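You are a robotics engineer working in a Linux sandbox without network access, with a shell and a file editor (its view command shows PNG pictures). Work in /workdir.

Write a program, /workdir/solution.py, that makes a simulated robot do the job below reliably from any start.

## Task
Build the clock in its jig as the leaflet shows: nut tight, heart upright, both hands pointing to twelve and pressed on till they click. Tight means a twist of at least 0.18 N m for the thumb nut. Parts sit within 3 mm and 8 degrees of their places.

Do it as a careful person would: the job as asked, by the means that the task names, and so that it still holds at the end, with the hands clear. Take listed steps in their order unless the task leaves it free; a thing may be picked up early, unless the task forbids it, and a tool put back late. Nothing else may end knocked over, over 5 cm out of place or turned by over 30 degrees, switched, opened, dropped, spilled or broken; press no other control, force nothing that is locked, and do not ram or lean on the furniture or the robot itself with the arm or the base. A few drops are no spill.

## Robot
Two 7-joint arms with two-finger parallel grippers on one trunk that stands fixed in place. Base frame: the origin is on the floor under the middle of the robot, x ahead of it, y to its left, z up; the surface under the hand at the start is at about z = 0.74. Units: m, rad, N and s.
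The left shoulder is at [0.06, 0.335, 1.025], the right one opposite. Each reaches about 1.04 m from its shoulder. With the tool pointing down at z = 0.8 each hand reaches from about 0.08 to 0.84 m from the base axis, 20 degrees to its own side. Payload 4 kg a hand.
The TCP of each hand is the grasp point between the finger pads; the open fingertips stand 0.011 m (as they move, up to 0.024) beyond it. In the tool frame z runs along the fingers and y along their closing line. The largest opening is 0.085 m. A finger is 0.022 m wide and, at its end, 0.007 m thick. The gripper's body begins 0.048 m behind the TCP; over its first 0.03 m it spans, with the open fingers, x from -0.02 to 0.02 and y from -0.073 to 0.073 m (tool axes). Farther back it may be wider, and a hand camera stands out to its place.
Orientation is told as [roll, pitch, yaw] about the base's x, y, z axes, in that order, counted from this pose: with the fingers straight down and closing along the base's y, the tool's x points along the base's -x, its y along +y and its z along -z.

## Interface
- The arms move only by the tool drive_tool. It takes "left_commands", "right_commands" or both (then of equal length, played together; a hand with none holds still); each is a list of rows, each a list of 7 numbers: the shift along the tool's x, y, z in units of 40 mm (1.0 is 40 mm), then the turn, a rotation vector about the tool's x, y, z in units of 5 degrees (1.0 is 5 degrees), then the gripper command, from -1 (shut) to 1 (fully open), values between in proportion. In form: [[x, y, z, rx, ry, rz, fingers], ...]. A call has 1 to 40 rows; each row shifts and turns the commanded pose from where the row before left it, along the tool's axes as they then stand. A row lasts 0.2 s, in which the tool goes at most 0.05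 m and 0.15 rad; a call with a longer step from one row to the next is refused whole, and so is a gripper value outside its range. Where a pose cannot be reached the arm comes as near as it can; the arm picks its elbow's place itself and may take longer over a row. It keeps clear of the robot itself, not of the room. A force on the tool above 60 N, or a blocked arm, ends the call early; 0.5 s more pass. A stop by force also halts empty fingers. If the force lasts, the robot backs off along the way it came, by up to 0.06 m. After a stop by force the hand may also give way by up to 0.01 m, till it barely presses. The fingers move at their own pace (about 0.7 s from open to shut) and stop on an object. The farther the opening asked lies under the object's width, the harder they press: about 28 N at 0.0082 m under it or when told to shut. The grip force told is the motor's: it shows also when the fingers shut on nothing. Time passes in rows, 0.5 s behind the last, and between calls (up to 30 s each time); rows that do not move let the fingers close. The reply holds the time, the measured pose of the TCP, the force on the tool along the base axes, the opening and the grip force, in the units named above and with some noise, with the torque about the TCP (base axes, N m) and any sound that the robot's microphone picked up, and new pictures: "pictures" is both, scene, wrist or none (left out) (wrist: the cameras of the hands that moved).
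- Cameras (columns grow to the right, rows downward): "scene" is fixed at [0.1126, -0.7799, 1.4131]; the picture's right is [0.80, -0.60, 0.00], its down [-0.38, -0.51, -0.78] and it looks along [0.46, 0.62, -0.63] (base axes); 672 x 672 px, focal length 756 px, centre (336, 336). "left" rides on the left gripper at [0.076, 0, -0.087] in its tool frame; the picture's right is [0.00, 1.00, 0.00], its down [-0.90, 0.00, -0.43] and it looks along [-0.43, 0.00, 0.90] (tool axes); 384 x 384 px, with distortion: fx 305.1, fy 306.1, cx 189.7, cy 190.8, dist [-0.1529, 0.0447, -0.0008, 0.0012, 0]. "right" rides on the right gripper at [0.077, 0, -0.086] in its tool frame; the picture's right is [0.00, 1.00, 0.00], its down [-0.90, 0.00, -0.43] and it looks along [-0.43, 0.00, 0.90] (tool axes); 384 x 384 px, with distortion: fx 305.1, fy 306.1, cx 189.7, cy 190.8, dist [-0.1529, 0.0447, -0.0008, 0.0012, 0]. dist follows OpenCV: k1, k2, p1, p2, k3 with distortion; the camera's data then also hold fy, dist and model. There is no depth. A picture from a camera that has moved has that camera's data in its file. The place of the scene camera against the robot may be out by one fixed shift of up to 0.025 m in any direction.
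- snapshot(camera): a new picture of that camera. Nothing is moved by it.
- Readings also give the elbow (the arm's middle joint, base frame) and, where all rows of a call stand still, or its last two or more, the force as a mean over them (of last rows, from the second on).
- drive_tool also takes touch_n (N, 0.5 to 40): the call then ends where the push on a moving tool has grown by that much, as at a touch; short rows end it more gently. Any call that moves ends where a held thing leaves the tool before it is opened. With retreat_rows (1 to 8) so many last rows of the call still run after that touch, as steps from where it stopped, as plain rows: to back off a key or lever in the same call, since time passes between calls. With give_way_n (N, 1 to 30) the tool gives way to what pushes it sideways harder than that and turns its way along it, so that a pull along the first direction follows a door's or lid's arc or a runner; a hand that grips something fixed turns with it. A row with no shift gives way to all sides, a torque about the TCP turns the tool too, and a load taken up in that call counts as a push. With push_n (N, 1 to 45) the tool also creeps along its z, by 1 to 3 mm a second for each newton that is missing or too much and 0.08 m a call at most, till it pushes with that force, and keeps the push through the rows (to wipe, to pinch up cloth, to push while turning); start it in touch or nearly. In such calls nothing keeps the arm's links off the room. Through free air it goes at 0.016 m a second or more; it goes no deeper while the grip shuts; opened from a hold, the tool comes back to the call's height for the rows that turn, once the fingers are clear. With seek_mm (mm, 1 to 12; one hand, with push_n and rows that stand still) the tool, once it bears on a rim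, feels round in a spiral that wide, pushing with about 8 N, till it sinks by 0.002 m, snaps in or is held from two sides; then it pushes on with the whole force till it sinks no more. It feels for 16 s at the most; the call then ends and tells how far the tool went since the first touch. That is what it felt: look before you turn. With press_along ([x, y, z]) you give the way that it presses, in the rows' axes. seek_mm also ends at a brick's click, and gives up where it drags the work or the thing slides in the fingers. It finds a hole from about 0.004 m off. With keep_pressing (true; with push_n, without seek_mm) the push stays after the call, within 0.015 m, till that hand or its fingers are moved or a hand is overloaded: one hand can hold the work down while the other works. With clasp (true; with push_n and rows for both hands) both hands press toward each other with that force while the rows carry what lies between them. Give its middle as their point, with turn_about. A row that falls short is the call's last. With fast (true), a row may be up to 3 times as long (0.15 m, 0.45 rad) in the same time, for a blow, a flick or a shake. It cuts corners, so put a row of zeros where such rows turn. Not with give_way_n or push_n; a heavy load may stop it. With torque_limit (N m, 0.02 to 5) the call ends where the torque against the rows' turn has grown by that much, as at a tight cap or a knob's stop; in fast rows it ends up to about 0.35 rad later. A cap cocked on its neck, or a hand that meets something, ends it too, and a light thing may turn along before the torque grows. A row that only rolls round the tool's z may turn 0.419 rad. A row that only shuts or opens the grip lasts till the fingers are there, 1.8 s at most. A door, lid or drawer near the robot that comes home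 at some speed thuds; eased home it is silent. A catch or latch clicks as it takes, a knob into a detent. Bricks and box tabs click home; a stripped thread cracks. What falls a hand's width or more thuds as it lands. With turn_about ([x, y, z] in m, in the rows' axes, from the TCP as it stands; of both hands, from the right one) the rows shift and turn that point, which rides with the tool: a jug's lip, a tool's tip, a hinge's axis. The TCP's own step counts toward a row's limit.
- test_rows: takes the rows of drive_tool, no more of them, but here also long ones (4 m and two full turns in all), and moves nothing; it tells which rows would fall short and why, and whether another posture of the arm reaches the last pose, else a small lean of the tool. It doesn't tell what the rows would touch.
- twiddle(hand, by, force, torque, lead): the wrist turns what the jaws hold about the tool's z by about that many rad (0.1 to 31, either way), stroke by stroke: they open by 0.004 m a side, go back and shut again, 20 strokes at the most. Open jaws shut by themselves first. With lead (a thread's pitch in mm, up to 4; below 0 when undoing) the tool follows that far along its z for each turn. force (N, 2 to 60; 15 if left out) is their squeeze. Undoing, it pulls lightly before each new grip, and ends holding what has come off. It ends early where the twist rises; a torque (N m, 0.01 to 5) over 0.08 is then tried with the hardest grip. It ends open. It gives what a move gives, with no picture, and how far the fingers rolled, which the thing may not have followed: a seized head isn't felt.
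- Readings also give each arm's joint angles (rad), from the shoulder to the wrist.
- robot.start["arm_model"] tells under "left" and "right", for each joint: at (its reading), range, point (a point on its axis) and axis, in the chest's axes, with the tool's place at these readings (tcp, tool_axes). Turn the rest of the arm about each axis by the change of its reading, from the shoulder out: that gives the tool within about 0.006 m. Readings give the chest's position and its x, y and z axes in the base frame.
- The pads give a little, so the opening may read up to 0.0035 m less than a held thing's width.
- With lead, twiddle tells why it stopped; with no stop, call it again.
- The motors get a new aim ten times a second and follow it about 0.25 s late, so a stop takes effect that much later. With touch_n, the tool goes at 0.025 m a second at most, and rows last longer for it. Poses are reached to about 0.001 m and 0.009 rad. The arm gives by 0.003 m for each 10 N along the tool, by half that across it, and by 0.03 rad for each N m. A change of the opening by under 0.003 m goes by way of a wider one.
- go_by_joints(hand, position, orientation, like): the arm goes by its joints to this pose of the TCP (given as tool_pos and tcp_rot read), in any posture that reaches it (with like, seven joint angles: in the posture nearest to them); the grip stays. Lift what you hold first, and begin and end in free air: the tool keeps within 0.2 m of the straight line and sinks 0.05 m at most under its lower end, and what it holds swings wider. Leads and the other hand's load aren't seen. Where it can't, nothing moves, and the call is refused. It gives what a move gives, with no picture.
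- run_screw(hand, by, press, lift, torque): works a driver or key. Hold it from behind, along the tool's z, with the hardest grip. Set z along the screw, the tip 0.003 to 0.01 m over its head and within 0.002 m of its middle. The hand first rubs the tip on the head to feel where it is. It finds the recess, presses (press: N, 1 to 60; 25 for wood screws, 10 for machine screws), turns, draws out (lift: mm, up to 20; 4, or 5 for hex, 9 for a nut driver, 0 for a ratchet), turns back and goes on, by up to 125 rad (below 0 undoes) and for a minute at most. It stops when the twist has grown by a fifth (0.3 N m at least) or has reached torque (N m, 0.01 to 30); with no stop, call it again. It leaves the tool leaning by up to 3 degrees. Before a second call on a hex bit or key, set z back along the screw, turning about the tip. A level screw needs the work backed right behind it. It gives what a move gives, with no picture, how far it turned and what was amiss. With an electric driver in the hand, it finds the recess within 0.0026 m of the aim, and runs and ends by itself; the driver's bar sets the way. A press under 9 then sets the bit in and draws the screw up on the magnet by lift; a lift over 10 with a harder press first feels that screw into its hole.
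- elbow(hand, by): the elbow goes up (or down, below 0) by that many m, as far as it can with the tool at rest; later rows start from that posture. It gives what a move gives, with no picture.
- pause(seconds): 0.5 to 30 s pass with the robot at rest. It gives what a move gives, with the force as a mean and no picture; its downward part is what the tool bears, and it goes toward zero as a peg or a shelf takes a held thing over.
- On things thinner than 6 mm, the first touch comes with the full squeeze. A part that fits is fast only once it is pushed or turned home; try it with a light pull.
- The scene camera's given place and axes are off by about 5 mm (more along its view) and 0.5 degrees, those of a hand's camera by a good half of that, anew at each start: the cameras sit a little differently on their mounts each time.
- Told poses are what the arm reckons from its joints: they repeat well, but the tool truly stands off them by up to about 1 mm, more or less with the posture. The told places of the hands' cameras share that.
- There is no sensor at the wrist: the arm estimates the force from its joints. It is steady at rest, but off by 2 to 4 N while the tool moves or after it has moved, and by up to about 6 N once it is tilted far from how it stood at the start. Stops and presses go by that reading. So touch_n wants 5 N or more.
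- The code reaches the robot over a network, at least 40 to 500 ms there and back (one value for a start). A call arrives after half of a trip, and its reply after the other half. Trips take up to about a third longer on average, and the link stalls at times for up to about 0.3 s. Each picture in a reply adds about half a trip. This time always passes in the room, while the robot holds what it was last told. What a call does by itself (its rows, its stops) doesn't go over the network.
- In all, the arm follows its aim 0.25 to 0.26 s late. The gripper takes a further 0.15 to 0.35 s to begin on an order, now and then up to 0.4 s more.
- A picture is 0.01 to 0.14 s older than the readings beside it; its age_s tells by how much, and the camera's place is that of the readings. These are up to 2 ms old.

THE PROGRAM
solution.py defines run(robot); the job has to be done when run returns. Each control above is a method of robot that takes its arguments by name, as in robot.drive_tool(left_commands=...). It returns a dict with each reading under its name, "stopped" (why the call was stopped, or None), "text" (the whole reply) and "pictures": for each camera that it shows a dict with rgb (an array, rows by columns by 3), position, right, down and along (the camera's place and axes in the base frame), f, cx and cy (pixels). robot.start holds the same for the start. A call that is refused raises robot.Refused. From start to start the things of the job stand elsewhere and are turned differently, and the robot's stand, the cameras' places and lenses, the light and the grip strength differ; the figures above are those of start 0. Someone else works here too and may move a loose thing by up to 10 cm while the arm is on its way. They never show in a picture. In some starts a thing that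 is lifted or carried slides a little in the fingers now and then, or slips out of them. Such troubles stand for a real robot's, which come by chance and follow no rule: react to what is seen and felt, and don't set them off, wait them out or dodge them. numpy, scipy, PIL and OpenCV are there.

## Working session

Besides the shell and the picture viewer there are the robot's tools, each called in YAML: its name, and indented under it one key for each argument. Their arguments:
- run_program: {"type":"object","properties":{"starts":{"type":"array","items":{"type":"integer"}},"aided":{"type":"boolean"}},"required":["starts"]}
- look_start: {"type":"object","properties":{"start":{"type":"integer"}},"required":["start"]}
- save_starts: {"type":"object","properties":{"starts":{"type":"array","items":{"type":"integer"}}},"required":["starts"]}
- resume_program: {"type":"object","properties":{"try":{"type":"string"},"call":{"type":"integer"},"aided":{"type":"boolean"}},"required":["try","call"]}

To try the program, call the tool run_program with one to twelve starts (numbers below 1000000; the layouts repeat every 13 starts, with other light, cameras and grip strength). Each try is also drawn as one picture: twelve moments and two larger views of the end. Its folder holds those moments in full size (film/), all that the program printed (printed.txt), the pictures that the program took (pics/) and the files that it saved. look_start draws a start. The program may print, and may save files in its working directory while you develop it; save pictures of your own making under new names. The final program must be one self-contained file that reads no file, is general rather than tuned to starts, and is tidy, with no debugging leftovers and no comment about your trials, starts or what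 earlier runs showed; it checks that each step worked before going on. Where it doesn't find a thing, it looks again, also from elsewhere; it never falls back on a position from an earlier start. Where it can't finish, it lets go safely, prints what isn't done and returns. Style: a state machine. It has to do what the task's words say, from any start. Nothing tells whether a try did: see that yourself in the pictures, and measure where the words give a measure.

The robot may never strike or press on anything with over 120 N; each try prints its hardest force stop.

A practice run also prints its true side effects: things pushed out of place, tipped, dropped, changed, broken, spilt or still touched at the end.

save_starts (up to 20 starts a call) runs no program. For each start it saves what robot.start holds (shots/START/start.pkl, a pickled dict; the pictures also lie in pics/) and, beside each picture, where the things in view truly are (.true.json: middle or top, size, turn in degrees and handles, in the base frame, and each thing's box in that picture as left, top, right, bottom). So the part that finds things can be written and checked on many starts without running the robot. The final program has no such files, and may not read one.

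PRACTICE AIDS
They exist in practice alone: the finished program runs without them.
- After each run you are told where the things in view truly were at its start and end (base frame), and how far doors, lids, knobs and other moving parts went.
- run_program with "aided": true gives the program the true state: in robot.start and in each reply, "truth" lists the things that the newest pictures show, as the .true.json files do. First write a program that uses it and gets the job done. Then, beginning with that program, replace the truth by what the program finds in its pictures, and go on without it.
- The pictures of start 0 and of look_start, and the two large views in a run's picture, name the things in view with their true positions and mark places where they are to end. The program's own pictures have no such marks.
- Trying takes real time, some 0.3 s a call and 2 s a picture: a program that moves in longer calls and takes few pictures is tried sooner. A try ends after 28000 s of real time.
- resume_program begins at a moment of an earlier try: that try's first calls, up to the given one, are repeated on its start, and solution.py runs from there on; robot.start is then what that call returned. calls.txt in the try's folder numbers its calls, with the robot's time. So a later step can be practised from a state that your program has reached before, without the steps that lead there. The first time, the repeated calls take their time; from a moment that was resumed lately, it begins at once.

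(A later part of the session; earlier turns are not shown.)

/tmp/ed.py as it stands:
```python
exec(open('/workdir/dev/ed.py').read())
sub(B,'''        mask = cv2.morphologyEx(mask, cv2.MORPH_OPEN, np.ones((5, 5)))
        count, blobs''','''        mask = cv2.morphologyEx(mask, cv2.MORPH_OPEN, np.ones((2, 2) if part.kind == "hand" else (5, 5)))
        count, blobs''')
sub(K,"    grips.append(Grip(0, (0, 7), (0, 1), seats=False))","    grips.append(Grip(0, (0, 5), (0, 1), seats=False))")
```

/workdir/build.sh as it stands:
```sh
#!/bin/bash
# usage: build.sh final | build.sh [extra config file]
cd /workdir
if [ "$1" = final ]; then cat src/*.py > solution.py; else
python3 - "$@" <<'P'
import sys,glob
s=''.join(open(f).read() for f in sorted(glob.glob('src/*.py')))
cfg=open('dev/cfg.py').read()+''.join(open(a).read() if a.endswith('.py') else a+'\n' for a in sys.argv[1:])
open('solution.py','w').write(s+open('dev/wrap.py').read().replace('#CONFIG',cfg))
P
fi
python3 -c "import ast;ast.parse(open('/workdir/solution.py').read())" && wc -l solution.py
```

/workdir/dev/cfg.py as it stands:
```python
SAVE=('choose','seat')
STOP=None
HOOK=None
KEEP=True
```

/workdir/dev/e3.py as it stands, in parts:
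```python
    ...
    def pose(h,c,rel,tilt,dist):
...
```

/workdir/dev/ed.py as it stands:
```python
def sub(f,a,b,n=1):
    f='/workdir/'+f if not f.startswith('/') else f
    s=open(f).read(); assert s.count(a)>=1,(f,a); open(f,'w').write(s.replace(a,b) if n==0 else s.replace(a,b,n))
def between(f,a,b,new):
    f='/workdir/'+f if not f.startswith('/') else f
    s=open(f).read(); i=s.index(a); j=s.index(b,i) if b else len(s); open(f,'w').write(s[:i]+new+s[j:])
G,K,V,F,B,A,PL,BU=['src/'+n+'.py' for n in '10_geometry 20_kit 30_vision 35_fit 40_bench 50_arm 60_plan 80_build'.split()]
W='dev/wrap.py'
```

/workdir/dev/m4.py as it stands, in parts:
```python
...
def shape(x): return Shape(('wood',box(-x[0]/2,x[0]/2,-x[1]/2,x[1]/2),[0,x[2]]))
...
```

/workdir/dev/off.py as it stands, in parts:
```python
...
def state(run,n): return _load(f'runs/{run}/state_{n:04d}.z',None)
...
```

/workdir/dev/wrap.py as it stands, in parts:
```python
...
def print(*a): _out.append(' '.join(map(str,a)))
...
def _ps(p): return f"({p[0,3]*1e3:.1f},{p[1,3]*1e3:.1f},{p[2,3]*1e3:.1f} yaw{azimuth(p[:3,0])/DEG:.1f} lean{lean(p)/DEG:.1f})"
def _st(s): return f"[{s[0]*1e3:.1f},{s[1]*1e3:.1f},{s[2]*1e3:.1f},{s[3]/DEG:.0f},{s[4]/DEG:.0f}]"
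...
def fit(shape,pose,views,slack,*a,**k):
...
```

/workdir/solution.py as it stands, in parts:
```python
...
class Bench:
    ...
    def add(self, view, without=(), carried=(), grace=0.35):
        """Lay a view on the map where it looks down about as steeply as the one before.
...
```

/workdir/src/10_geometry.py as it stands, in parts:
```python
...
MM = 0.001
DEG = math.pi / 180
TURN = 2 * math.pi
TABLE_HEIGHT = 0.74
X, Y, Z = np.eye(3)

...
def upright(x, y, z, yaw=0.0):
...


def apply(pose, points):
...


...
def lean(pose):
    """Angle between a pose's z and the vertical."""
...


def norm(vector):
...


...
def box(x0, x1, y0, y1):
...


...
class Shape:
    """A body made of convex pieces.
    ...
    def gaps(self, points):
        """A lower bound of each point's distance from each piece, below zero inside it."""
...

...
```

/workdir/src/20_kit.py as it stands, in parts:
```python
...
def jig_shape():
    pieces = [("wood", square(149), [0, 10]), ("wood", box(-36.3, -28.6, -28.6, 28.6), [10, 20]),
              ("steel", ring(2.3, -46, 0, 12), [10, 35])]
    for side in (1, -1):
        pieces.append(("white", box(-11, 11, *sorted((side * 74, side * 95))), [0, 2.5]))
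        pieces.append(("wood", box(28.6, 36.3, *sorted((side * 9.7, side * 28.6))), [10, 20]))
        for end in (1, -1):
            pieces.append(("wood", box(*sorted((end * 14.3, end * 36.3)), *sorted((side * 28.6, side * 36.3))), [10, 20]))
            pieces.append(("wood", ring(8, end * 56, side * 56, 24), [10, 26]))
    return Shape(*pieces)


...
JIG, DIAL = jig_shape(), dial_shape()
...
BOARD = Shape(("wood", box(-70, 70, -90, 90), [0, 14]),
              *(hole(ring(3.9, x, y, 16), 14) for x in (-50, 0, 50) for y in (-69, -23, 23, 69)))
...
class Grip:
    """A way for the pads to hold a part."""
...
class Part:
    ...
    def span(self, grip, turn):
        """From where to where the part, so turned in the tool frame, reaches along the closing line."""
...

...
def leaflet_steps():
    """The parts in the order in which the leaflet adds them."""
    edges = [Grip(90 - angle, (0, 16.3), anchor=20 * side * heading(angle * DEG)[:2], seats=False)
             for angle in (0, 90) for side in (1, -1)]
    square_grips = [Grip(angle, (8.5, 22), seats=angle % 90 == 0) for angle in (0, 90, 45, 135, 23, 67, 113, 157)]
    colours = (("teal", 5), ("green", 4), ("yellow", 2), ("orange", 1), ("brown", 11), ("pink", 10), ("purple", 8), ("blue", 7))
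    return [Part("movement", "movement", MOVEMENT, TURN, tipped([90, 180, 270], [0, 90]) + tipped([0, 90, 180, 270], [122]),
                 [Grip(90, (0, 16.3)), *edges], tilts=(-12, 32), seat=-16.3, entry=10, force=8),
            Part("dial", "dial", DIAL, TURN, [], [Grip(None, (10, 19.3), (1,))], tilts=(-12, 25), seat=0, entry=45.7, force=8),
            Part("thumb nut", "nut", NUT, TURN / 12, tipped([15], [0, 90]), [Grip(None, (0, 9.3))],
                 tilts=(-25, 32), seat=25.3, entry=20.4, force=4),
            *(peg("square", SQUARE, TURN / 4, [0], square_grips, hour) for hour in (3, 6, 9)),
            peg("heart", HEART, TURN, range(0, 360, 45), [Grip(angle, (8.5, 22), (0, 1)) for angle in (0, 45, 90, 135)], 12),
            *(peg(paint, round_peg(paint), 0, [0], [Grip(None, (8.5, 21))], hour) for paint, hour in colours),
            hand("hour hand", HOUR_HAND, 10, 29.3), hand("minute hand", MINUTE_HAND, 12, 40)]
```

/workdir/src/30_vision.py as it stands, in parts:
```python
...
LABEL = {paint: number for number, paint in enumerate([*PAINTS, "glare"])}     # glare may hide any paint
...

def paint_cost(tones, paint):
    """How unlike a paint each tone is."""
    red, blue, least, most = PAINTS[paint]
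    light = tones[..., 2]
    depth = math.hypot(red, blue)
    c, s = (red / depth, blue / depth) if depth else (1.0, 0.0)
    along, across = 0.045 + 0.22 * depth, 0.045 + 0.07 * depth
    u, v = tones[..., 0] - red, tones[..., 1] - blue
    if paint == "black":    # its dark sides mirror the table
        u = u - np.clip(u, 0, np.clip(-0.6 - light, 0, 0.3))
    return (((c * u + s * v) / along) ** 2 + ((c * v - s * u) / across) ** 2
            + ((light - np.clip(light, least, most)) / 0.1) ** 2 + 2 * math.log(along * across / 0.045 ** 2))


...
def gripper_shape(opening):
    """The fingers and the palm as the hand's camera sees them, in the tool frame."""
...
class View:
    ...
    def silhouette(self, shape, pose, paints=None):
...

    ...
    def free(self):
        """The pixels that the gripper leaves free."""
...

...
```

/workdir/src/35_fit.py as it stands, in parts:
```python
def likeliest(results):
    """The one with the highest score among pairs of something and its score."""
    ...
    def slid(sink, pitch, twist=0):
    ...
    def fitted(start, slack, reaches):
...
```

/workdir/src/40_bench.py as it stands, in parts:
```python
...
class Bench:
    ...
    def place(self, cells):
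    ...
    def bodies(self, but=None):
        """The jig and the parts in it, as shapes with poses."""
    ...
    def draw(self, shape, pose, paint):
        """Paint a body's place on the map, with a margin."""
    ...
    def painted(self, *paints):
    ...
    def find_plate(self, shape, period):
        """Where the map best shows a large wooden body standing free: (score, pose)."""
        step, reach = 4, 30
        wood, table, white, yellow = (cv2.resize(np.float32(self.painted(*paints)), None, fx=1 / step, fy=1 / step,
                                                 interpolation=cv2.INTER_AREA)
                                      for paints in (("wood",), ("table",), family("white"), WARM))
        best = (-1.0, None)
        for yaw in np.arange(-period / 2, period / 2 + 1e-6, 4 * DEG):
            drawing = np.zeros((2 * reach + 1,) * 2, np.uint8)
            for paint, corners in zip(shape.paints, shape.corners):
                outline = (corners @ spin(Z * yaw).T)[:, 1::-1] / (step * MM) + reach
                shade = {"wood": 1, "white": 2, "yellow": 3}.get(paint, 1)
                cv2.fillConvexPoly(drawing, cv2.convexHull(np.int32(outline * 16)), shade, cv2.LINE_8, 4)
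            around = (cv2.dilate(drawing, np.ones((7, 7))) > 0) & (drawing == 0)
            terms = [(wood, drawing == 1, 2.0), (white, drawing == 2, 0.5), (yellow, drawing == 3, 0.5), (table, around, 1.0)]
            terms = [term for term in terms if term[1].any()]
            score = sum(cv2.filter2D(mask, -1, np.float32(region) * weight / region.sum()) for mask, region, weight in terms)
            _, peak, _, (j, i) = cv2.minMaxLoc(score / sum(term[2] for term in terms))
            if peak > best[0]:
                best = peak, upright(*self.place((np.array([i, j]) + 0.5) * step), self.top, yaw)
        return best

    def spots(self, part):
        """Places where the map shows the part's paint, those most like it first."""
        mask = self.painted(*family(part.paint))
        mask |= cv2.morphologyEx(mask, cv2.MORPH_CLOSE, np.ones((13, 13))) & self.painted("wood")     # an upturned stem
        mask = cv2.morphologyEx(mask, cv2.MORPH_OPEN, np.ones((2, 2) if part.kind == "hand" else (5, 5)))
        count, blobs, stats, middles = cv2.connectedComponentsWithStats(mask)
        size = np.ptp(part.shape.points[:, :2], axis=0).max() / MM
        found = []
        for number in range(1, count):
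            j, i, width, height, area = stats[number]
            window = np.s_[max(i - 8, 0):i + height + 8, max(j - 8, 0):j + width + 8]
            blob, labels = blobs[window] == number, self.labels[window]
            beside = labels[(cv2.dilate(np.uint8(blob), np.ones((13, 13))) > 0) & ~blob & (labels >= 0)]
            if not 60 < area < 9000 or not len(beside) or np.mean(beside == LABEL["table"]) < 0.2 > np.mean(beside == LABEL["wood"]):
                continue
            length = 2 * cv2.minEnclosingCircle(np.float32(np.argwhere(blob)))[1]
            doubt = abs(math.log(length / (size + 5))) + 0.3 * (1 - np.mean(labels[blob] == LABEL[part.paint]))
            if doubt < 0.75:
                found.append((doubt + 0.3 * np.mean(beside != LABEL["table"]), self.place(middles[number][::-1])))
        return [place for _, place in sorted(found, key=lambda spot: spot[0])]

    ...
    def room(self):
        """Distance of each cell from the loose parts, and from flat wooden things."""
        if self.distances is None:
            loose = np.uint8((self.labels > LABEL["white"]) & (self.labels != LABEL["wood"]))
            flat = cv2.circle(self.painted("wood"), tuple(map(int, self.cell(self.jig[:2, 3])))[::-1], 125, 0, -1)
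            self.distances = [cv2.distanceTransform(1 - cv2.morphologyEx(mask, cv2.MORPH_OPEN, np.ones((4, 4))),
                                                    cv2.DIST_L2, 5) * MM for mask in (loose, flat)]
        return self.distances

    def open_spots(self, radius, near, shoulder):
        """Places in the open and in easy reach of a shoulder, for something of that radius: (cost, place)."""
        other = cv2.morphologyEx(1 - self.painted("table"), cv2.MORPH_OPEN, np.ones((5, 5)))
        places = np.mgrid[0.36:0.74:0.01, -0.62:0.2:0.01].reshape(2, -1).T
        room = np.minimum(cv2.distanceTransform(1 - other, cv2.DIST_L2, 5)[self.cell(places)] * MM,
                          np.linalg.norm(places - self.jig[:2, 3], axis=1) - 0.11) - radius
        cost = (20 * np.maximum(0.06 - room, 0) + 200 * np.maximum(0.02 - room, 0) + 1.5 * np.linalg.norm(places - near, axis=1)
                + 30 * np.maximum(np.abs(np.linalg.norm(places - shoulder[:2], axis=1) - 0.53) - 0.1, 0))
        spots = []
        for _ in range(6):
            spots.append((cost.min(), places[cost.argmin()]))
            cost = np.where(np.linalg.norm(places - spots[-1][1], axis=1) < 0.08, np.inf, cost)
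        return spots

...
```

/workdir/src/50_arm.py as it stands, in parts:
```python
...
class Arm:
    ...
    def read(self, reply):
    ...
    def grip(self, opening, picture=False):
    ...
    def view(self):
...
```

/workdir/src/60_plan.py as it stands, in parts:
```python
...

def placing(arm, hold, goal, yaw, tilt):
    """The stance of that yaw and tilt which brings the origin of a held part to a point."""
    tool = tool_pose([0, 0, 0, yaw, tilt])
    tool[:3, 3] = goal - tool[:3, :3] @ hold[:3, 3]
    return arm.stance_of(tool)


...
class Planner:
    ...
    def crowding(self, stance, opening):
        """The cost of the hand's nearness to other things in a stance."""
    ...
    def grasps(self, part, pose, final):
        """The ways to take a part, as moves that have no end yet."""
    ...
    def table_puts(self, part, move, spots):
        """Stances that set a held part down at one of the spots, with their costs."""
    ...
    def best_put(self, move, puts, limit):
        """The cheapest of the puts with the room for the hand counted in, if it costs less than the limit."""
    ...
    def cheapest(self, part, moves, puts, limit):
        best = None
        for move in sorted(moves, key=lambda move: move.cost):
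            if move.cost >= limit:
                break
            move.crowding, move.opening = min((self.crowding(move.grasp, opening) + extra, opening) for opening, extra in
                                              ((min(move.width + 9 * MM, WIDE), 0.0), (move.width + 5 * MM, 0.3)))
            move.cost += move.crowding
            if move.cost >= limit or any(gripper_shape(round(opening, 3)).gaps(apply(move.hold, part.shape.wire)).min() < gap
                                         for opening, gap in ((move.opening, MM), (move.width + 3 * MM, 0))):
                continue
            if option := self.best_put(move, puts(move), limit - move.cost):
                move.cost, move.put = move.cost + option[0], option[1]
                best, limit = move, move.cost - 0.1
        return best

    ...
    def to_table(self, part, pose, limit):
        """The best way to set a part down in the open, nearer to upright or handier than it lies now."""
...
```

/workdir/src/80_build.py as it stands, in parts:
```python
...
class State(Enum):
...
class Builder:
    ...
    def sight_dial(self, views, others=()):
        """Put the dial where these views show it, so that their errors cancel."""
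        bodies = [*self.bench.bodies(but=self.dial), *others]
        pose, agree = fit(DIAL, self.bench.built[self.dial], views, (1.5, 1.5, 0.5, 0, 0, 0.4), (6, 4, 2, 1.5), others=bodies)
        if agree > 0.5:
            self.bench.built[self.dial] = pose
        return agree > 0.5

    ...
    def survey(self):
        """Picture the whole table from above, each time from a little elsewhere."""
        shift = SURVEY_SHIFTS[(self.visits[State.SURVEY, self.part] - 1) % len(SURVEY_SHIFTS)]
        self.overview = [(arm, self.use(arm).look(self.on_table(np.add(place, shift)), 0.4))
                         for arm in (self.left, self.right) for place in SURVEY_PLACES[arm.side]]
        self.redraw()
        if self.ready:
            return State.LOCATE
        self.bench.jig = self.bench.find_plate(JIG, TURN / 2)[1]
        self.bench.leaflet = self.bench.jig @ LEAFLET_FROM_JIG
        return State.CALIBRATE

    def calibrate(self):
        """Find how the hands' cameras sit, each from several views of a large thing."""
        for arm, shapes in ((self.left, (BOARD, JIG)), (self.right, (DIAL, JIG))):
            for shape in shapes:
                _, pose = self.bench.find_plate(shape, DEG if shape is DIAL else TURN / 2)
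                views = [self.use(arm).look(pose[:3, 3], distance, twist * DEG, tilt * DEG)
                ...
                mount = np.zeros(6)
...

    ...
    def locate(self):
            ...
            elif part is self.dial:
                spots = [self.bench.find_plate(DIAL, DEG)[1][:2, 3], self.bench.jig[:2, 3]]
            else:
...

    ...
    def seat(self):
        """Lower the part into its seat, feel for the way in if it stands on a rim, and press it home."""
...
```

```bash
cd /workdir && cat > dev/t_two.py <<'E'
def HOOK(b):
    choose, seat_of = b.choose, b.seat_of
    def c():
        if b.visits[State.SET_DOWN,b.steps[15]]==0:
            b.part=b.blocker=b.steps[15]; return State.LOCATE
        return choose()
    def s(part):
        p=seat_of(part)
        return p@upright(0,0,0,6*DEG) if part is b.dial and b.state is State.ALIGN and b.visits[State.SEAT,part]<2 else p
    b.choose, b.seat_of = c, s
def STOP(b,name): return b.dial in b.bench.built
SAVE=()
E
./build.sh dev/t_two.py
```

```text
2079 solution.py
```

run_program:
  starts: [49,36,23]

```text
start 49: the program ran to its end; ended at 401 s after 127 calls; force stops 0; side effects: none; picture: runs/022_start49/film.png
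truly, at the start (base frame, m): clock movement middle [0.537, -0.049, 0.771], turned 71.0 degrees; clock dial middle [0.569, -0.53, 0.749], turned -95.0 degrees; round peg middle [0.772, 0.172, 0.752], turned 177.0 degrees; heart peg middle [0.439, 0.149, 0.751], turned 32.0 degrees; round peg middle [0.493, -0.126, 0.752], turned 98.0 degrees; round peg middle [0.661, -0.019, 0.752], turned 175.0 degrees; square peg middle [0.727, 0.111, 0.751], turned 48.0 degrees; round peg middle [0.727, -0.039, 0.752], turned -63.0 degrees; round peg middle [0.447, -0.05, 0.752], turned 5.0 degrees; square peg middle [0.666, 0.029, 0.749], turned -168.0 degrees; round peg middle [0.753, 0.249, 0.752], turned 44.0 degrees; square peg middle [0.811, 0.221, 0.751], turned -40.0 degrees; round peg middle [0.481, 0.102, 0.752], turned 117.0 degrees; round peg middle [0.732, 0.158, 0.752], turned 7.0 degrees; thumb nut middle [0.567, 0.281, 0.744], turned 5.0 degrees; hour hand middle [0.874, 0.105, 0.745], turned -57.0 degrees
truly, at the end (base frame, m): clock movement middle [0.622, -0.18, 0.781], turned -90.0 degrees; clock dial middle [0.614, -0.181, 0.775], turned -90.0 degrees; round peg middle [0.772, 0.172, 0.752], turned 177.0 degrees; round peg middle [0.493, -0.126, 0.752], turned 98.0 degrees; round peg middle [0.661, -0.019, 0.752], turned 175.0 degrees; square peg middle [0.727, 0.111, 0.751], turned 48.0 degrees; round peg middle [0.727, -0.039, 0.752], turned -63.0 degrees; round peg middle [0.447, -0.05, 0.752], turned 5.0 degrees; square peg middle [0.666, 0.029, 0.749], turned -168.0 degrees; round peg middle [0.753, 0.249, 0.752], turned 44.0 degrees; square peg middle [0.811, 0.221, 0.751], turned -40.0 degrees; round peg middle [0.481, 0.102, 0.752], turned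 117.0 degrees; round peg middle [0.732, 0.158, 0.752], turned 7.0 degrees; thumb nut middle [0.567, 0.281, 0.744], turned 5.0 degrees; hour hand middle [0.61, -0.359, 0.745], turned -89.0 degrees; minute hand middle [0.382, 0.069, 0.746], turned -49.0 degrees
SEAT dial: it does not go into its seat
calls 127 cpu 16 built 2

start 36: the program ran to its end; ended at 449 s after 139 calls; force stops 0; side effects: none; picture: runs/022_start36/film.png
truly, at the start (base frame, m): clock movement middle [0.537, -0.049, 0.771], turned 71.0 degrees; clock dial middle [0.569, -0.53, 0.749], turned -95.0 degrees; round peg middle [0.772, 0.172, 0.752], turned 177.0 degrees; heart peg middle [0.439, 0.149, 0.751], turned 32.0 degrees; round peg middle [0.493, -0.126, 0.752], turned 98.0 degrees; round peg middle [0.661, -0.019, 0.752], turned 175.0 degrees; square peg middle [0.727, 0.111, 0.751], turned 48.0 degrees; round peg middle [0.727, -0.039, 0.752], turned -63.0 degrees; round peg middle [0.447, -0.05, 0.752], turned 5.0 degrees; square peg middle [0.666, 0.029, 0.749], turned -168.0 degrees; round peg middle [0.753, 0.249, 0.752], turned 44.0 degrees; square peg middle [0.811, 0.221, 0.751], turned -40.0 degrees; round peg middle [0.481, 0.102, 0.752], turned 117.0 degrees; round peg middle [0.732, 0.158, 0.752], turned 7.0 degrees; thumb nut middle [0.567, 0.281, 0.744], turned 5.0 degrees; hour hand middle [0.874, 0.105, 0.745], turned -57.0 degrees
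truly, at the end (base frame, m): clock movement middle [0.622, -0.18, 0.781], turned -90.0 degrees; clock dial middle [0.614, -0.18, 0.775], turned -90.0 degrees; round peg middle [0.772, 0.172, 0.752], turned 177.0 degrees; heart peg middle [0.439, 0.149, 0.751], turned 32.0 degrees; round peg middle [0.493, -0.126, 0.752], turned 98.0 degrees; round peg middle [0.661, -0.019, 0.752], turned 175.0 degrees; square peg middle [0.727, 0.111, 0.751], turned 48.0 degrees; round peg middle [0.727, -0.039, 0.752], turned -63.0 degrees; round peg middle [0.447, -0.05, 0.752], turned 5.0 degrees; square peg middle [0.666, 0.029, 0.749], turned -168.0 degrees; round peg middle [0.753, 0.249, 0.752], turned 44.0 degrees; square peg middle [0.811, 0.221, 0.751], turned -40.0 degrees; round peg middle [0.481, 0.102, 0.752], turned 117.0 degrees; round peg middle [0.732, 0.158, 0.752], turned 7.0 degrees; thumb nut middle [0.567, 0.281, 0.744], turned 5.0 degrees; hour hand middle [0.508, -0.344, 0.745], turned -70.0 degrees
SEAT dial: it does not go into its seat
calls 139 cpu 21 built 2

start 23: the program ran to its end; ended at 389 s after 121 calls; force stops 0; side effects: none; picture: runs/022_start23/film.png
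truly, at the start (base frame, m): clock movement middle [0.538, -0.049, 0.771], turned 71.0 degrees; clock dial middle [0.569, -0.53, 0.749], turned -95.0 degrees; round peg middle [0.772, 0.173, 0.752], turned 177.0 degrees; heart peg middle [0.439, 0.149, 0.751], turned 32.0 degrees; round peg middle [0.493, -0.126, 0.752], turned 98.0 degrees; round peg middle [0.662, -0.019, 0.752], turned 175.0 degrees; square peg middle [0.726, 0.111, 0.751], turned 48.0 degrees; round peg middle [0.727, -0.039, 0.752], turned -63.0 degrees; round peg middle [0.447, -0.05, 0.752], turned 5.0 degrees; square peg middle [0.666, 0.029, 0.749], turned -168.0 degrees; round peg middle [0.753, 0.249, 0.752], turned 44.0 degrees; square peg middle [0.811, 0.221, 0.751], turned -40.0 degrees; round peg middle [0.481, 0.102, 0.752], turned 117.0 degrees; round peg middle [0.732, 0.158, 0.752], turned 7.0 degrees; thumb nut middle [0.567, 0.281, 0.744], turned 5.0 degrees; hour hand middle [0.874, 0.105, 0.745], turned -57.0 degrees
truly, at the end (base frame, m): clock movement middle [0.622, -0.18, 0.781], turned -90.0 degrees; clock dial middle [0.615, -0.18, 0.775], turned -90.0 degrees; round peg middle [0.772, 0.173, 0.752], turned 177.0 degrees; heart peg middle [0.439, 0.149, 0.751], turned 32.0 degrees; round peg middle [0.493, -0.126, 0.752], turned 98.0 degrees; round peg middle [0.662, -0.019, 0.752], turned 175.0 degrees; square peg middle [0.726, 0.111, 0.751], turned 48.0 degrees; round peg middle [0.727, -0.039, 0.752], turned -63.0 degrees; round peg middle [0.447, -0.05, 0.752], turned 5.0 degrees; square peg middle [0.666, 0.029, 0.749], turned -168.0 degrees; round peg middle [0.753, 0.249, 0.752], turned 44.0 degrees; square peg middle [0.811, 0.221, 0.751], turned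 -40.0 degrees; round peg middle [0.481, 0.102, 0.752], turned 117.0 degrees; round peg middle [0.732, 0.158, 0.752], turned 7.0 degrees; thumb nut middle [0.567, 0.281, 0.744], turned 5.0 degrees; hour hand middle [0.611, -0.361, 0.745], turned -89.0 degrees
SEAT dial: it does not go into its seat
calls 121 cpu 16 built 2
```

```bash
cd /workdir; for s in 49 36 23; do echo "== $s"; awk '/locate hour hand/,0' runs/022_start$s/debug.txt | grep -v "fit HOUR_HAND" | head -14 | cut -c1-150; done; awk '/seat dial/,0' runs/022_start36/debug.txt | grep -E "^#|^[A-Z]|drive_tool|MOVEMENT|cost|hold" | cut -c1-150 | head -70
```

```text
== 49
#25 t90.9 locate hour hand (149)
   #28 search hour hand (857.6,93.4,740.0 yaw33.3 lean0.0) iou 0.92 ag 0.99 paint True 0.4s
#28 t102.0 plan hour hand (165)
#28 t102.0 locate blue peg at 7 (166)
   #30 search blue peg at 7 (863.0,91.0,740.9 yaw96.7 lean19.3) iou 0.58 ag 0.36 paint True 0.2s
#30 t108.3 locate hour hand (176)
   #32 search hour hand (857.4,93.5,740.0 yaw33.4 lean0.0) iou 0.93 ag 0.99 paint True 0.4s
#32 t114.0 plan hour hand (186)
   cost 23.21 left grasp[850.5,103.9,767.5,123,55] put[590.0,-347.5,767.5,90,55] w15.9 op20.9 final False 0.4s
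#32 t114.0 grasp hour hand (186)
   opening 15.6 tool-put 
#36 t126.4 set_down hour hand (208)
   #37 hold d[0.  0.1 0.2] w[ 0.3  0.3 -0.2] lean 0 ag 0.87 0.4s 
#40 t144.4 locate hour hand (247)
== 36
#23 t87.5 locate hour hand (142)
   #26 search hour hand (858.9,94.7,740.0 yaw33.1 lean0.0) iou 0.93 ag 0.99 paint True 0.4s
#26 t99.0 plan hour hand (160)
#26 t99.0 locate blue peg at 7 (160)
   #28 search blue peg at 7 (862.7,91.9,740.9 yaw84.7 lean17.9) iou 0.59 ag 0.42 paint True 0.2s
#28 t105.8 locate hour hand (170)
   #30 search hour hand (858.8,94.8,740.0 yaw33.1 lean0.0) iou 0.93 ag 0.98 paint True 0.4s
#30 t111.8 plan hour hand (181)
   cost 15.00 left grasp[855.6,103.0,769.5,111,45] put[490.0,-341.2,769.5,90,45] w15.9 op20.9 final False 0.5s
#30 t111.8 grasp hour hand (181)
   opening 14.4 tool-put 
#34 t125.3 set_down hour hand (206)
   #35 hold d[-0.2 -0.1  0.1] w[-0.   1.5  0. ] lean 2 ag 0.93 0.4s 
#38 t144.1 locate hour hand (247)
== 23
#23 t85.0 locate hour hand (140)
   #26 search hour hand (856.1,95.3,740.0 yaw33.3 lean0.0) iou 0.92 ag 0.99 paint True 0.4s
#26 t96.2 plan hour hand (157)
#26 t96.2 locate blue peg at 7 (158)
   #28 search blue peg at 7 (858.9,93.1,741.2 yaw96.0 lean24.2) iou 0.64 ag 0.41 paint True 0.2s
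#28 t102.7 locate hour hand (168)
   #30 search hour hand (856.2,95.3,740.0 yaw33.3 lean0.0) iou 0.92 ag 0.98 paint True 0.4s
#30 t108.5 plan hour hand (178)
   cost 21.44 left grasp[849.4,105.7,767.5,123,55] put[590.0,-347.5,767.5,90,55] w15.9 op20.9 final False 0.4s
#30 t108.5 grasp hour hand (178)
   opening 15.6 tool-put 
#34 t121.3 set_down hour hand (200)
   #35 hold d[0.3 0.5 0.6] w[ 0.3  0.4 -0.2] lean 0 ag 0.90 0.4s 
#38 t139.7 locate hour hand (239)
#93 t316.9 seat dial (577)
   #95 t327.5 drive_tool {'touch_n': 6} [ 614.3 -180.1  805.2] F [-0.5, 4.0, -2.0] op 0.04 stopped in row 5 (right): TOUCH
   #96 t329.6 drive_tool {'touch_n': 6} [ 614.3 -180.1  805.2] F [0.5, 1.8, -2.6] op 0.04 stopped in row 6 (right): TOUCH
   #97 t331.1 drive_tool {'push_n': 8} [ 614.9 -180.   804.7] F [-1.7, 0.8, 6.2] op 0.0396 
#98 t333.0 align dial (612)
   #99 hold d[-1.2  0.2  0.1] w[-0.7 -4.2 -1.8] lean 4 ag 0.99 0.0s 
#100 t336.1 seat dial (620)
   #102 t346.7 drive_tool {'touch_n': 6} [ 613.  -179.2  805.2] F [-0.7, 3.2, -2.3] op 0.0377 stopped in row 5 (right): TOUCH
   #103 t348.5 drive_tool {'touch_n': 6} [ 613.  -179.2  805.2] F [0.4, 3.0, -3.2] op 0.0377 stopped in row 5 (right): TOUCH
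   #104 t350.0 drive_tool {'push_n': 8} [ 613.4 -179.1  805. ] F [-3.0, 0.6, 7.9] op 0.0377 
SEAT dial: it does not go into its seat
#105 t352.0 recover dial (652)
#106 t353.4 set_down dial (655)
   #107 hold d[-1.6  0.1  0. ] w[  1.   -4.7 -10.1] lean 5 ag 0.99 0.1s 
#110 t365.3 locate movement (681)
   #112 fit MOVEMENT (612.9,-180.3,751.1 yaw0.2 lean0.0) ag 0.83 d[-0.4  0.1  1.3] w[0. 0. 0.]
#112 t370.8 plan movement (692)
   cost 0.02 right grasp[612.9,-180.3,772.9,-180,0] put[613.3,-180.4,771.6,-180,0] w56.0 op65.0 final True 0.1s
#112 t370.8 grasp movement (692)
   #113 fit MOVEMENT (613.2,-180.3,750.8 yaw0.2 lean0.0) ag 0.88 d[ 0.3 -0.  -0.3] w[0. 0. 0.]
   #115 fit MOVEMENT (613.6,-180.4,751.5 yaw0.1 lean0.2) ag 0.73 d[ 0.3 -0.5  0. ] w[ 0.  -0.  -0.4]
#116 t382.1 align movement (708)
   #117 hold d[-0.9  0.1  1.2] w[-0.   0.1  0. ] lean 0 ag 0.79 0.3s 
#118 t385.6 seat movement (716)
   #119 t392.6 drive_tool {'touch_n': 6} [ 613.6 -179.4  772. ] F [-1.4, -0.2, 3.0] op 0.056 stopped in row 32 (right): TOUCH
   #120 t394.2 drive_tool {'push_n': 8} [ 613.7 -179.4  771.9] F [-3.1, -0.3, 7.2] op 0.056 
#120 t394.2 check movement (733)
   #124 fit MOVEMENT (613.7,-180.0,750.3 yaw0.4 lean0.0) ag 0.73 d[0.3 0.4 0.6] w[0.  0.  0.2]
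#124 t403.9 locate dial (748)
#126 t409.5 plan dial (758)
   cost 0.09 right grasp[648.1,-449.7,774.1,-195,0] put[613.7,-180.0,800.3,-217,0] w41.9 op50.9 final True 0.1s
#126 t409.5 grasp dial (758)
#130 t419.9 align dial (779)
   #131 hold d[0.6 0.1 0.3] w[ 0.1 -0.2  0.1] lean 0 ag 0.98 0.0s 
#132 t425.3 seat dial (793)
   #134 t436.9 drive_tool {'touch_n': 6} [ 613.7 -179.2  799.7] F [-1.6, 1.0, 0.0] op 0.0405 stopped in row 10 (right): TOUCH
   #135 t438.4 drive_tool {'push_n': 8} [ 613.8 -179.1  799.6] F [-3.2, 0.3, 6.7] op 0.0405 
#135 t438.4 check dial (821)
```

```bash
cd /workdir && cat > /tmp/c3.py <<'E'
exec(open('dev/off.py').read())
b=state('021_start49',304); b.bench.berth=4*MM
part=b.steps[15]=leaflet_steps()[15]; pose=upright(0.8573,0.0937,0.74,33.6*DEG)
b.bench.draw(part.shape,pose,'table')
spots=b.bench.open_spots(part.shape.radius, pose[:2, 3], b.arms[0].shoulder)
rows=[]
for m in b.planner.grasps(part,pose,False):
    if m.cost>15: continue
    cr=[b.planner.crowding(m.grasp,m.width+o*MM) for o in (9,5)]
    if min(cr)>16: continue
    sg=[gripper_shape(round(m.width+o*MM,3)).gaps(apply(m.hold,part.shape.wire)).min()*1e3 for o in (9,5,3)]
    p=b.planner.best_put(m,b.planner.table_puts(part,m,spots),50)
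    rows.append((m.cost+min(cr),m.cost,np.round(cr,1),m.grip.angle,_st(m.grasp),np.round(sg,1),round(m.put_tilt/DEG),p and round(p[0],1)))
rows.sort(key=lambda r:r[0])
for r in rows[:12]: print(f'{r[0]:.1f} {r[1]:.1f}',*r[2:])
E
python3 /tmp/c3.py
```

```text
9.6 8.4 [1.1 1.1] 168 [851.6,108.1,764.8,112,65] [1.2 1.2 1.2] 65 2.8
12.7 8.1 [6.4 4.5] 168 [852.7,105.3,767.5,112,55] [0.9 0.8 0.8] 55 2.1
13.6 12.4 [1.1 1.1] 168 [851.6,108.1,764.8,112,65] [1.2 1.2 1.2] -25 1.2
16.7 12.1 [6.4 4.5] 168 [852.7,105.3,767.5,112,55] [0.9 0.8 0.8] -35 1.4
22.2 8.3 [21.5 13.9] 0 [850.4,104.1,767.5,124,55] [3.4 2.7 1.7] 55 2.0
24.0 8.3 [20.4 15.7] 168 [854.1,101.9,769.5,112,45] [1.5 1.2 1.3] 45 1.3
26.2 12.3 [21.5 13.9] 0 [850.4,104.1,767.5,124,55] [3.4 2.7 1.7] -35 1.4
28.3 12.6 [20.4 15.7] 168 [854.1,101.9,769.5,112,45] [1.5 1.2 1.3] -38 1.5
```

```bash
cd /workdir && sed -i 's/((move.opening, MM), (move.width + 3 \* MM, 0))/((move.opening, 0.5 * MM), (move.width + 3 * MM, 0))/' src/60_plan.py && ./build.sh final && awk 'length>125{n++} length>130{print FILENAME":"FNR": "length} END{print n}' src/*.py; python3 - <<'E'
import ast,re,collections
s=open('/workdir/solution.py').read(); t=ast.parse(s)
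defs=set()
for n in ast.walk(t):
    if isinstance(n,(ast.FunctionDef,ast.ClassDef)): defs.add(n.name)
    if isinstance(n,ast.Name) and isinstance(n.ctx,ast.Store): defs.add(n.id)
    if isinstance(n,ast.Attribute) and isinstance(n.ctx,ast.Store): defs.add(n.attr)
    if isinstance(n,ast.arg): defs.add(n.arg)
    if isinstance(n,ast.alias): defs.add(n.name)
used=collections.Counter()
for n in ast.walk(t):
    if isinstance(n,ast.Name) and isinstance(n.ctx,ast.Load): used[n.id]+=1
    if isinstance(n,ast.Attribute) and isinstance(n.ctx,ast.Load): used[n.attr]+=1
print(sorted(d for d in defs if not used[d]))
for f in ast.walk(t):
    if isinstance(f,ast.FunctionDef):
        st={n.id for n in ast.walk(f) if isinstance(n,ast.Name) and isinstance(n.ctx,ast.Store)}|{a.arg for a in f.args.args}
        ld={n.id for n in ast.walk(f) if isinstance(n,ast.Name) and isinstance(n.ctx,ast.Load)}
        u=st-ld-{'_','self'}
        if u: print(f.name,u)
E
```

```text
1918 solution.py
src/35_fit.py:215: 132
src/40_bench.py:112: 133
src/50_arm.py:91: 132
src/50_arm.py:210: 131
14
['X', '_', '__init__', 'align', 'calibrate', 'check', 'choose', 'find_jig', 'finish', 'inspect', 'locate', 'numpy', 'plan', 'point', 'recover', 'set_down', 'survey', 'tighten']
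```

```bash
cd /workdir && awk 'length>120{n++} length>124{print FILENAME":"FNR": "$0} END{print n}' src/*.py
```

```text
src/20_kit.py:133:     colours = (("teal", 5), ("green", 4), ("yellow", 2), ("orange", 1), ("brown", 11), ("pink", 10), ("purple", 8), ("blue", 7))
src/20_kit.py:136:             Part("dial", "dial", DIAL, TURN, [], [Grip(None, (10, 19.3), (1,))], tilts=(-12, 25), seat=0, entry=45.7, force=8),
src/20_kit.py:140:             peg("heart", HEART, TURN, range(0, 360, 45), [Grip(angle, (8.5, 22), (0, 1)) for angle in (0, 45, 90, 135)], 12),
src/30_vision.py:42:         pieces.append(("hand", box(-11.3, 11.3, *sorted((side * (half + 0.2), side * (half + 8.5)))), [tip - 39, tip + 0.5]))
src/30_vision.py:140:         _, patches, stats, middles = cv2.connectedComponentsWithStats(cv2.morphologyEx(pale, cv2.MORPH_OPEN, np.ones((3, 3))))
src/35_fit.py:215:         own, other = (view.silhouette(part.shape, pose, paints) for paints in ({part.paint}, set(part.shape.paints) - {part.paint}))
src/35_fit.py:229:     return likeliest(fit(part.shape, pose @ upright(0, 0, 0, swing * DEG), [view], slack, (4, 3, 2), others=others, within=1.4)
src/35_fit.py:257:                 pose, agree = likeliest([(pose, agree), fitted(slid(sink, pitch, twist), (2, 2, 3, 1, 5, 3), (12, 8, 5, 3, 2))])
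src/35_fit.py:266:         if sunk > -(2 + abs(pitch) / 10) * MM and turned < (abs(pitch) + 20) * DEG and (sunk > 2.5 * MM or turned > 4 * DEG):
src/40_bench.py:91:             terms = [(wood, drawing == 1, 2.0), (white, drawing == 2, 0.5), (yellow, drawing == 3, 0.5), (table, around, 1.0)]
src/40_bench.py:93:             score = sum(cv2.filter2D(mask, -1, np.float32(region) * weight / region.sum()) for mask, region, weight in terms)
src/40_bench.py:112:             if not 60 < area < 9000 or not len(beside) or np.mean(beside == LABEL["table"]) < 0.2 > np.mean(beside == LABEL["wood"]):
src/40_bench.py:148:         cost = (20 * np.maximum(0.06 - room, 0) + 200 * np.maximum(0.02 - room, 0) + 1.5 * np.linalg.norm(places - near, axis=1)
src/50_arm.py:91:         slope = math.asin(span[2] / length) - math.acos((self.fore ** 2 + length ** 2 - self.upper ** 2) / (2 * self.fore * length))
src/50_arm.py:210:                 way[1:-1, 2] += np.maximum(np.where(lack > 0, lack + 2 * MM, 0) - 0.012 * np.maximum(apart - 1, 0), 0).max(1)[1:-1]
src/60_plan.py:63:             yield 2.5 * max(0, 0.85 - share) + 0.04 * abs(offset) + 1.5 * (not grip.seats) + 4 * (not firm), origin, high - low
src/60_plan.py:77:     return [placing(arm, hold, seat[:3, 3], yaw + turn, tilt) for turn in np.arange(0, TURN - 0.01, part.period or 15 * DEG)]
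src/60_plan.py:163:             if move.cost >= limit or any(gripper_shape(round(opening, 3)).gaps(apply(move.hold, part.shape.wire)).min() < gap
src/80_build.py:115:         pose, agree = fit(DIAL, self.bench.built[self.dial], views, (1.5, 1.5, 0.5, 0, 0, 0.4), (6, 4, 2, 1.5), others=bodies)
src/80_build.py:361:         if part.kind == "hand" and (abs(slid[2, 3]) > 2.5 * MM or lean(slid) > 5 * DEG) and self.visits[State.RECOVER, part] < 5:
37
```

```bash
cd /workdir && python3 - <<'E'
exec(open('/workdir/dev/ed.py').read())
sub(G,"X, Y, Z = np.eye(3)","Y, Z = np.eye(3)[1:]")
sub(K,'''    colours = (("teal", 5), ("green", 4), ("yellow", 2), ("orange", 1), ("brown", 11), ("pink", 10), ("purple", 8), ("blue", 7))
''','''    heart_grips = [Grip(angle, (8.5, 22), (0, 1)) for angle in (0, 45, 90, 135)]
    colours = {5: "teal", 4: "green", 2: "yellow", 1: "orange", 11: "brown", 10: "pink", 8: "purple", 7: "blue"}
''')
sub(K,"[Grip(angle, (8.5, 22), (0, 1)) for angle in (0, 45, 90, 135)], 12),","heart_grips, 12),")
sub(K,"for paint, hour in colours),","for hour, paint in colours.items()),")
sub(K,"[Grip(None, (10, 19.3), (1,))], tilts","[Grip(None, (10, 19.3), (1,))],\n                 tilts")
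between(V,"    for side in (1, -1):\n        pieces.append((\"hand\", box(-11.3","    return Shape(*pieces)",'''    for side, (width, inner, outer, back, front) in itertools.product((1, -1), (
            (11.3, half + 0.2, half + 8.5, 39, -0.5), (9, half + 5, half + 16, 40, 12),
            (16, half - 1, half + 32, 70, 33), (21, half + 12, 78, 90, 42))):
        pieces.append(("hand", box(-width, width, *sorted((side * inner, side * outer))), [tip - back, tip - front]))
''')
sub(V,"""        _, patches, stats, middles = cv2.connectedComponentsWithStats(cv2.morphologyEx(pale, cv2.MORPH_OPEN, np.ones((3, 3))))
""","""        _, patches, stats, middles = cv2.connectedComponentsWithStats(opened(pale, 3))
""")
sub(V,'''def paint_cost(''','''def opened(mask, size):
    """A mask without what is thinner than so many cells."""
    return cv2.morphologyEx(mask, cv2.MORPH_OPEN, np.ones((size, size)))


def paint_cost(''')
sub(B,"cv2.morphologyEx(mask, cv2.MORPH_OPEN, np.ones((2, 2) if part.kind == \"hand\" else (5, 5)))","opened(mask, 2 if part.kind == \"hand\" else 5)")
sub(B,"""[cv2.distanceTransform(1 - cv2.morphologyEx(mask, cv2.MORPH_OPEN, np.ones((4, 4))),
                                                    cv2.DIST_L2, 5) * MM for mask in (loose, flat)]""","[cv2.distanceTransform(1 - opened(mask, 4), cv2.DIST_L2, 5) * MM for mask in (loose, flat)]")
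sub(B,"""cv2.morphologyEx(1 - self.painted("table"), cv2.MORPH_OPEN, np.ones((5, 5)))""","""opened(1 - self.painted("table"), 5)""")
sub(F,"""        own, other = (view.silhouette(part.shape, pose, paints) for paints in ({part.paint}, set(part.shape.paints) - {part.paint}))
""","""        own = view.silhouette(part.shape, pose, {part.paint})
        other = view.silhouette(part.shape, pose, set(part.shape.paints) - {part.paint})
""")
sub(F,'''    return likeliest(fit(part.shape, pose @ upright(0, 0, 0, swing * DEG), [view], slack, (4, 3, 2), others=others, within=1.4)
                     for swing in ((0, -7, 7, -14, 14) if part.kind == "hand" else (0,)))''','''    starts = [pose @ upright(0, 0, 0, swing * DEG) for swing in ((0, -7, 7, -14, 14) if part.kind == "hand" else (0,))]
    return likeliest(fit(part.shape, start, [view], slack, (4, 3, 2), others=others, within=1.4) for start in starts)''')
sub(F,"""                pose, agree = likeliest([(pose, agree), fitted(slid(sink, pitch, twist), (2, 2, 3, 1, 5, 3), (12, 8, 5, 3, 2))])
""","""                result = fitted(slid(sink, pitch, twist), (2, 2, 3, 1, 5, 3), (12, 8, 5, 3, 2))
                pose, agree = likeliest([(pose, agree), result])
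""")
sub(F,"""        if sunk > -(2 + abs(pitch) / 10) * MM and turned < (abs(pitch) + 20) * DEG and (sunk > 2.5 * MM or turned > 4 * DEG):
""","""        possible = sunk > -(2 + abs(pitch) / 10) * MM and turned < (abs(pitch) + 20) * DEG
        if possible and (sunk > 2.5 * MM or turned > 4 * DEG):
""")
between(B,"            terms = [(wood, drawing == 1","            if peak > best[0]",'''            terms = [(wood, drawing == 1, 2), (white, drawing == 2, 0.5), (yellow, drawing == 3, 0.5), (table, around, 1)]
            score = sum(cv2.filter2D(mask, -1, np.float32(region) * weight / region.sum())
                        for mask, region, weight in terms if region.any())
            _, peak, _, (j, i) = cv2.minMaxLoc(score)
''')
sub(B,"""            if not 60 < area < 9000 or not len(beside) or np.mean(beside == LABEL["table"]) < 0.2 > np.mean(beside == LABEL["wood"]):
""","""            lies_free = len(beside) and max(np.mean(beside == LABEL[paint]) for paint in ("table", "wood")) >= 0.2
            if not 60 < area < 9000 or not lies_free:
""")
sub(B,"""200 * np.maximum(0.02 - room, 0) + 1.5 * np.linalg.norm(places - near, axis=1)
""","""200 * np.maximum(0.02 - room, 0)
                + 1.5 * np.linalg.norm(places - near, axis=1)
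""")
sub(A,"""        slope = math.asin(span[2] / length) - math.acos((self.fore ** 2 + length ** 2 - self.upper ** 2) / (2 * self.fore * length))
""","""        at_wrist = math.acos((self.fore ** 2 + length ** 2 - self.upper ** 2) / (2 * self.fore * length))
        slope = math.asin(span[2] / length) - at_wrist
""")
sub(A,"""                way[1:-1, 2] += np.maximum(np.where(lack > 0, lack + 2 * MM, 0) - 0.012 * np.maximum(apart - 1, 0), 0).max(1)[1:-1]
""","""                ramps = np.where(lack > 0, lack + 2 * MM, 0) - 0.012 * np.maximum(apart - 1, 0)
                way[1:-1, 2] += np.maximum(ramps, 0).max(1)[1:-1]
""")
sub(PL,"""            yield 2.5 * max(0, 0.85 - share) + 0.04 * abs(offset) + 1.5 * (not grip.seats) + 4 * (not firm), origin, high - low
""","""            cost = 2.5 * max(0, 0.85 - share) + 0.04 * abs(offset) + 1.5 * (not grip.seats) + 4 * (not firm)
            yield cost, origin, high - low
""")
sub(PL,"""    return [placing(arm, hold, seat[:3, 3], yaw + turn, tilt) for turn in np.arange(0, TURN - 0.01, part.period or 15 * DEG)]
""","""    turns = np.arange(0, TURN - 0.01, part.period or 15 * DEG)
    return [placing(arm, hold, seat[:3, 3], yaw + turn, tilt) for turn in turns]
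""")
between(PL,"            if move.cost >= limit or any(gripper_shape","                continue\n            if option",'''            if move.cost >= limit or fouls(part, move):
''')
sub(PL,'''def placing(''','''def fouls(part, move):
    """Whether the gripper would meet the part itself anywhere but with its pads."""
    wire = apply(move.hold, part.shape.wire)
    return any(gripper_shape(round(opening, 3)).gaps(wire).min() < gap
               for opening, gap in ((move.opening, 0.5 * MM), (move.width + 3 * MM, 0)))


def placing(''')
sub(BU,"""        bodies = [*self.bench.bodies(but=self.dial), *others]
        pose, agree = fit(DIAL, self.bench.built[self.dial], views, (1.5, 1.5, 0.5, 0, 0, 0.4), (6, 4, 2, 1.5), others=bodies)
""","""        pose, agree = fit(DIAL, self.bench.built[self.dial], views, (1.5, 1.5, 0.5, 0, 0, 0.4), (6, 4, 2, 1.5),
                          others=[*self.bench.bodies(but=self.dial), *others])
""")
sub(BU,"""        if part.kind == "hand" and (abs(slid[2, 3]) > 2.5 * MM or lean(slid) > 5 * DEG) and self.visits[State.RECOVER, part] < 5:
""","""        wary = part.kind == "hand" and self.visits[State.RECOVER, part] < 5
        if wary and (abs(slid[2, 3]) > 2.5 * MM or lean(slid) > 5 * DEG):
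""")
# find_plate gives the pose alone
sub(B,'''"""Where the map best shows a large wooden body standing free: (score, pose)."""''','''"""The pose in which the map best shows a large wooden body standing free."""''')
sub(B,"""        best = (-1.0, None)
        for yaw""","""        results = []
        for yaw""")
between(B,"            if peak > best[0]","\n    def spots",'''            results.append((upright(*self.place((np.array([i, j]) + 0.5) * step), self.top, yaw), peak))
        return likeliest(results)[0]
''')
sub(BU,"self.bench.find_plate(JIG, TURN / 2)[1]","self.bench.find_plate(JIG, TURN / 2)")
sub(BU,"_, pose = self.bench.find_plate(","pose = self.bench.find_plate(")
sub(BU,"find_plate(DIAL, DEG)[1][:2, 3]","find_plate(DIAL, DEG)[:2, 3]")
E
awk 'length>124{print FILENAME":"FNR": "$0}' src/*.py; grep -n "find_plate" src/*.py dev/wrap.py | cut -c1-140; python3 - <<'E'
exec(open('dev/off.py').read())
import numpy as np
old={}; exec(''.join(open(f).read() for f in sorted(glob.glob('bak/[0-9]*.py'))),old)
print(np.allclose(np.sort(old['gripper_shape'](0.03).points,0),np.sort(gripper_shape(0.03).points,0)), [p.name for p in leaflet_steps()]==[p.name for p in old['leaflet_steps']()])
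b=state('021_start45',23)
for sh,per in ((JIG,TURN/2),(DIAL,DEG),(BOARD,TURN/2)): print(_ps(b.bench.find_plate(sh,per)),_ps(old['Bench'].find_plate(b.bench,sh,per)[1]))
for p in b.steps: assert np.allclose(b.bench.spots(p),old['Bench'].spots(b.bench,p))
b.bench.berth=0.004
m=b.planner.to_table(b.steps[13],upright(0.7074,-0.2981,0.74),25); print(m and m.cost)
E
./build.sh
```

```text
src/40_bench.py:77:    def find_plate(self, shape, period):
src/80_build.py:177:        self.bench.jig = self.bench.find_plate(JIG, TURN / 2)
src/80_build.py:185:                pose = self.bench.find_plate(shape, DEG if shape is DIAL else TURN / 2)
src/80_build.py:235:                spots = [self.bench.find_plate(DIAL, DEG)[:2, 3], self.bench.jig[:2, 3]]
True True
(616.0,-278.0,740.0 yaw2.0 lean0.0) (616.0,-278.0,740.0 yaw2.0 lean0.0)
(492.0,-522.0,740.0 yaw-0.5 lean0.0) (492.0,-522.0,740.0 yaw-0.5 lean0.0)
(628.0,50.0,740.0 yaw-2.0 lean0.0) (628.0,50.0,740.0 yaw-2.0 lean0.0)
3.783850504583649
2087 solution.py
```

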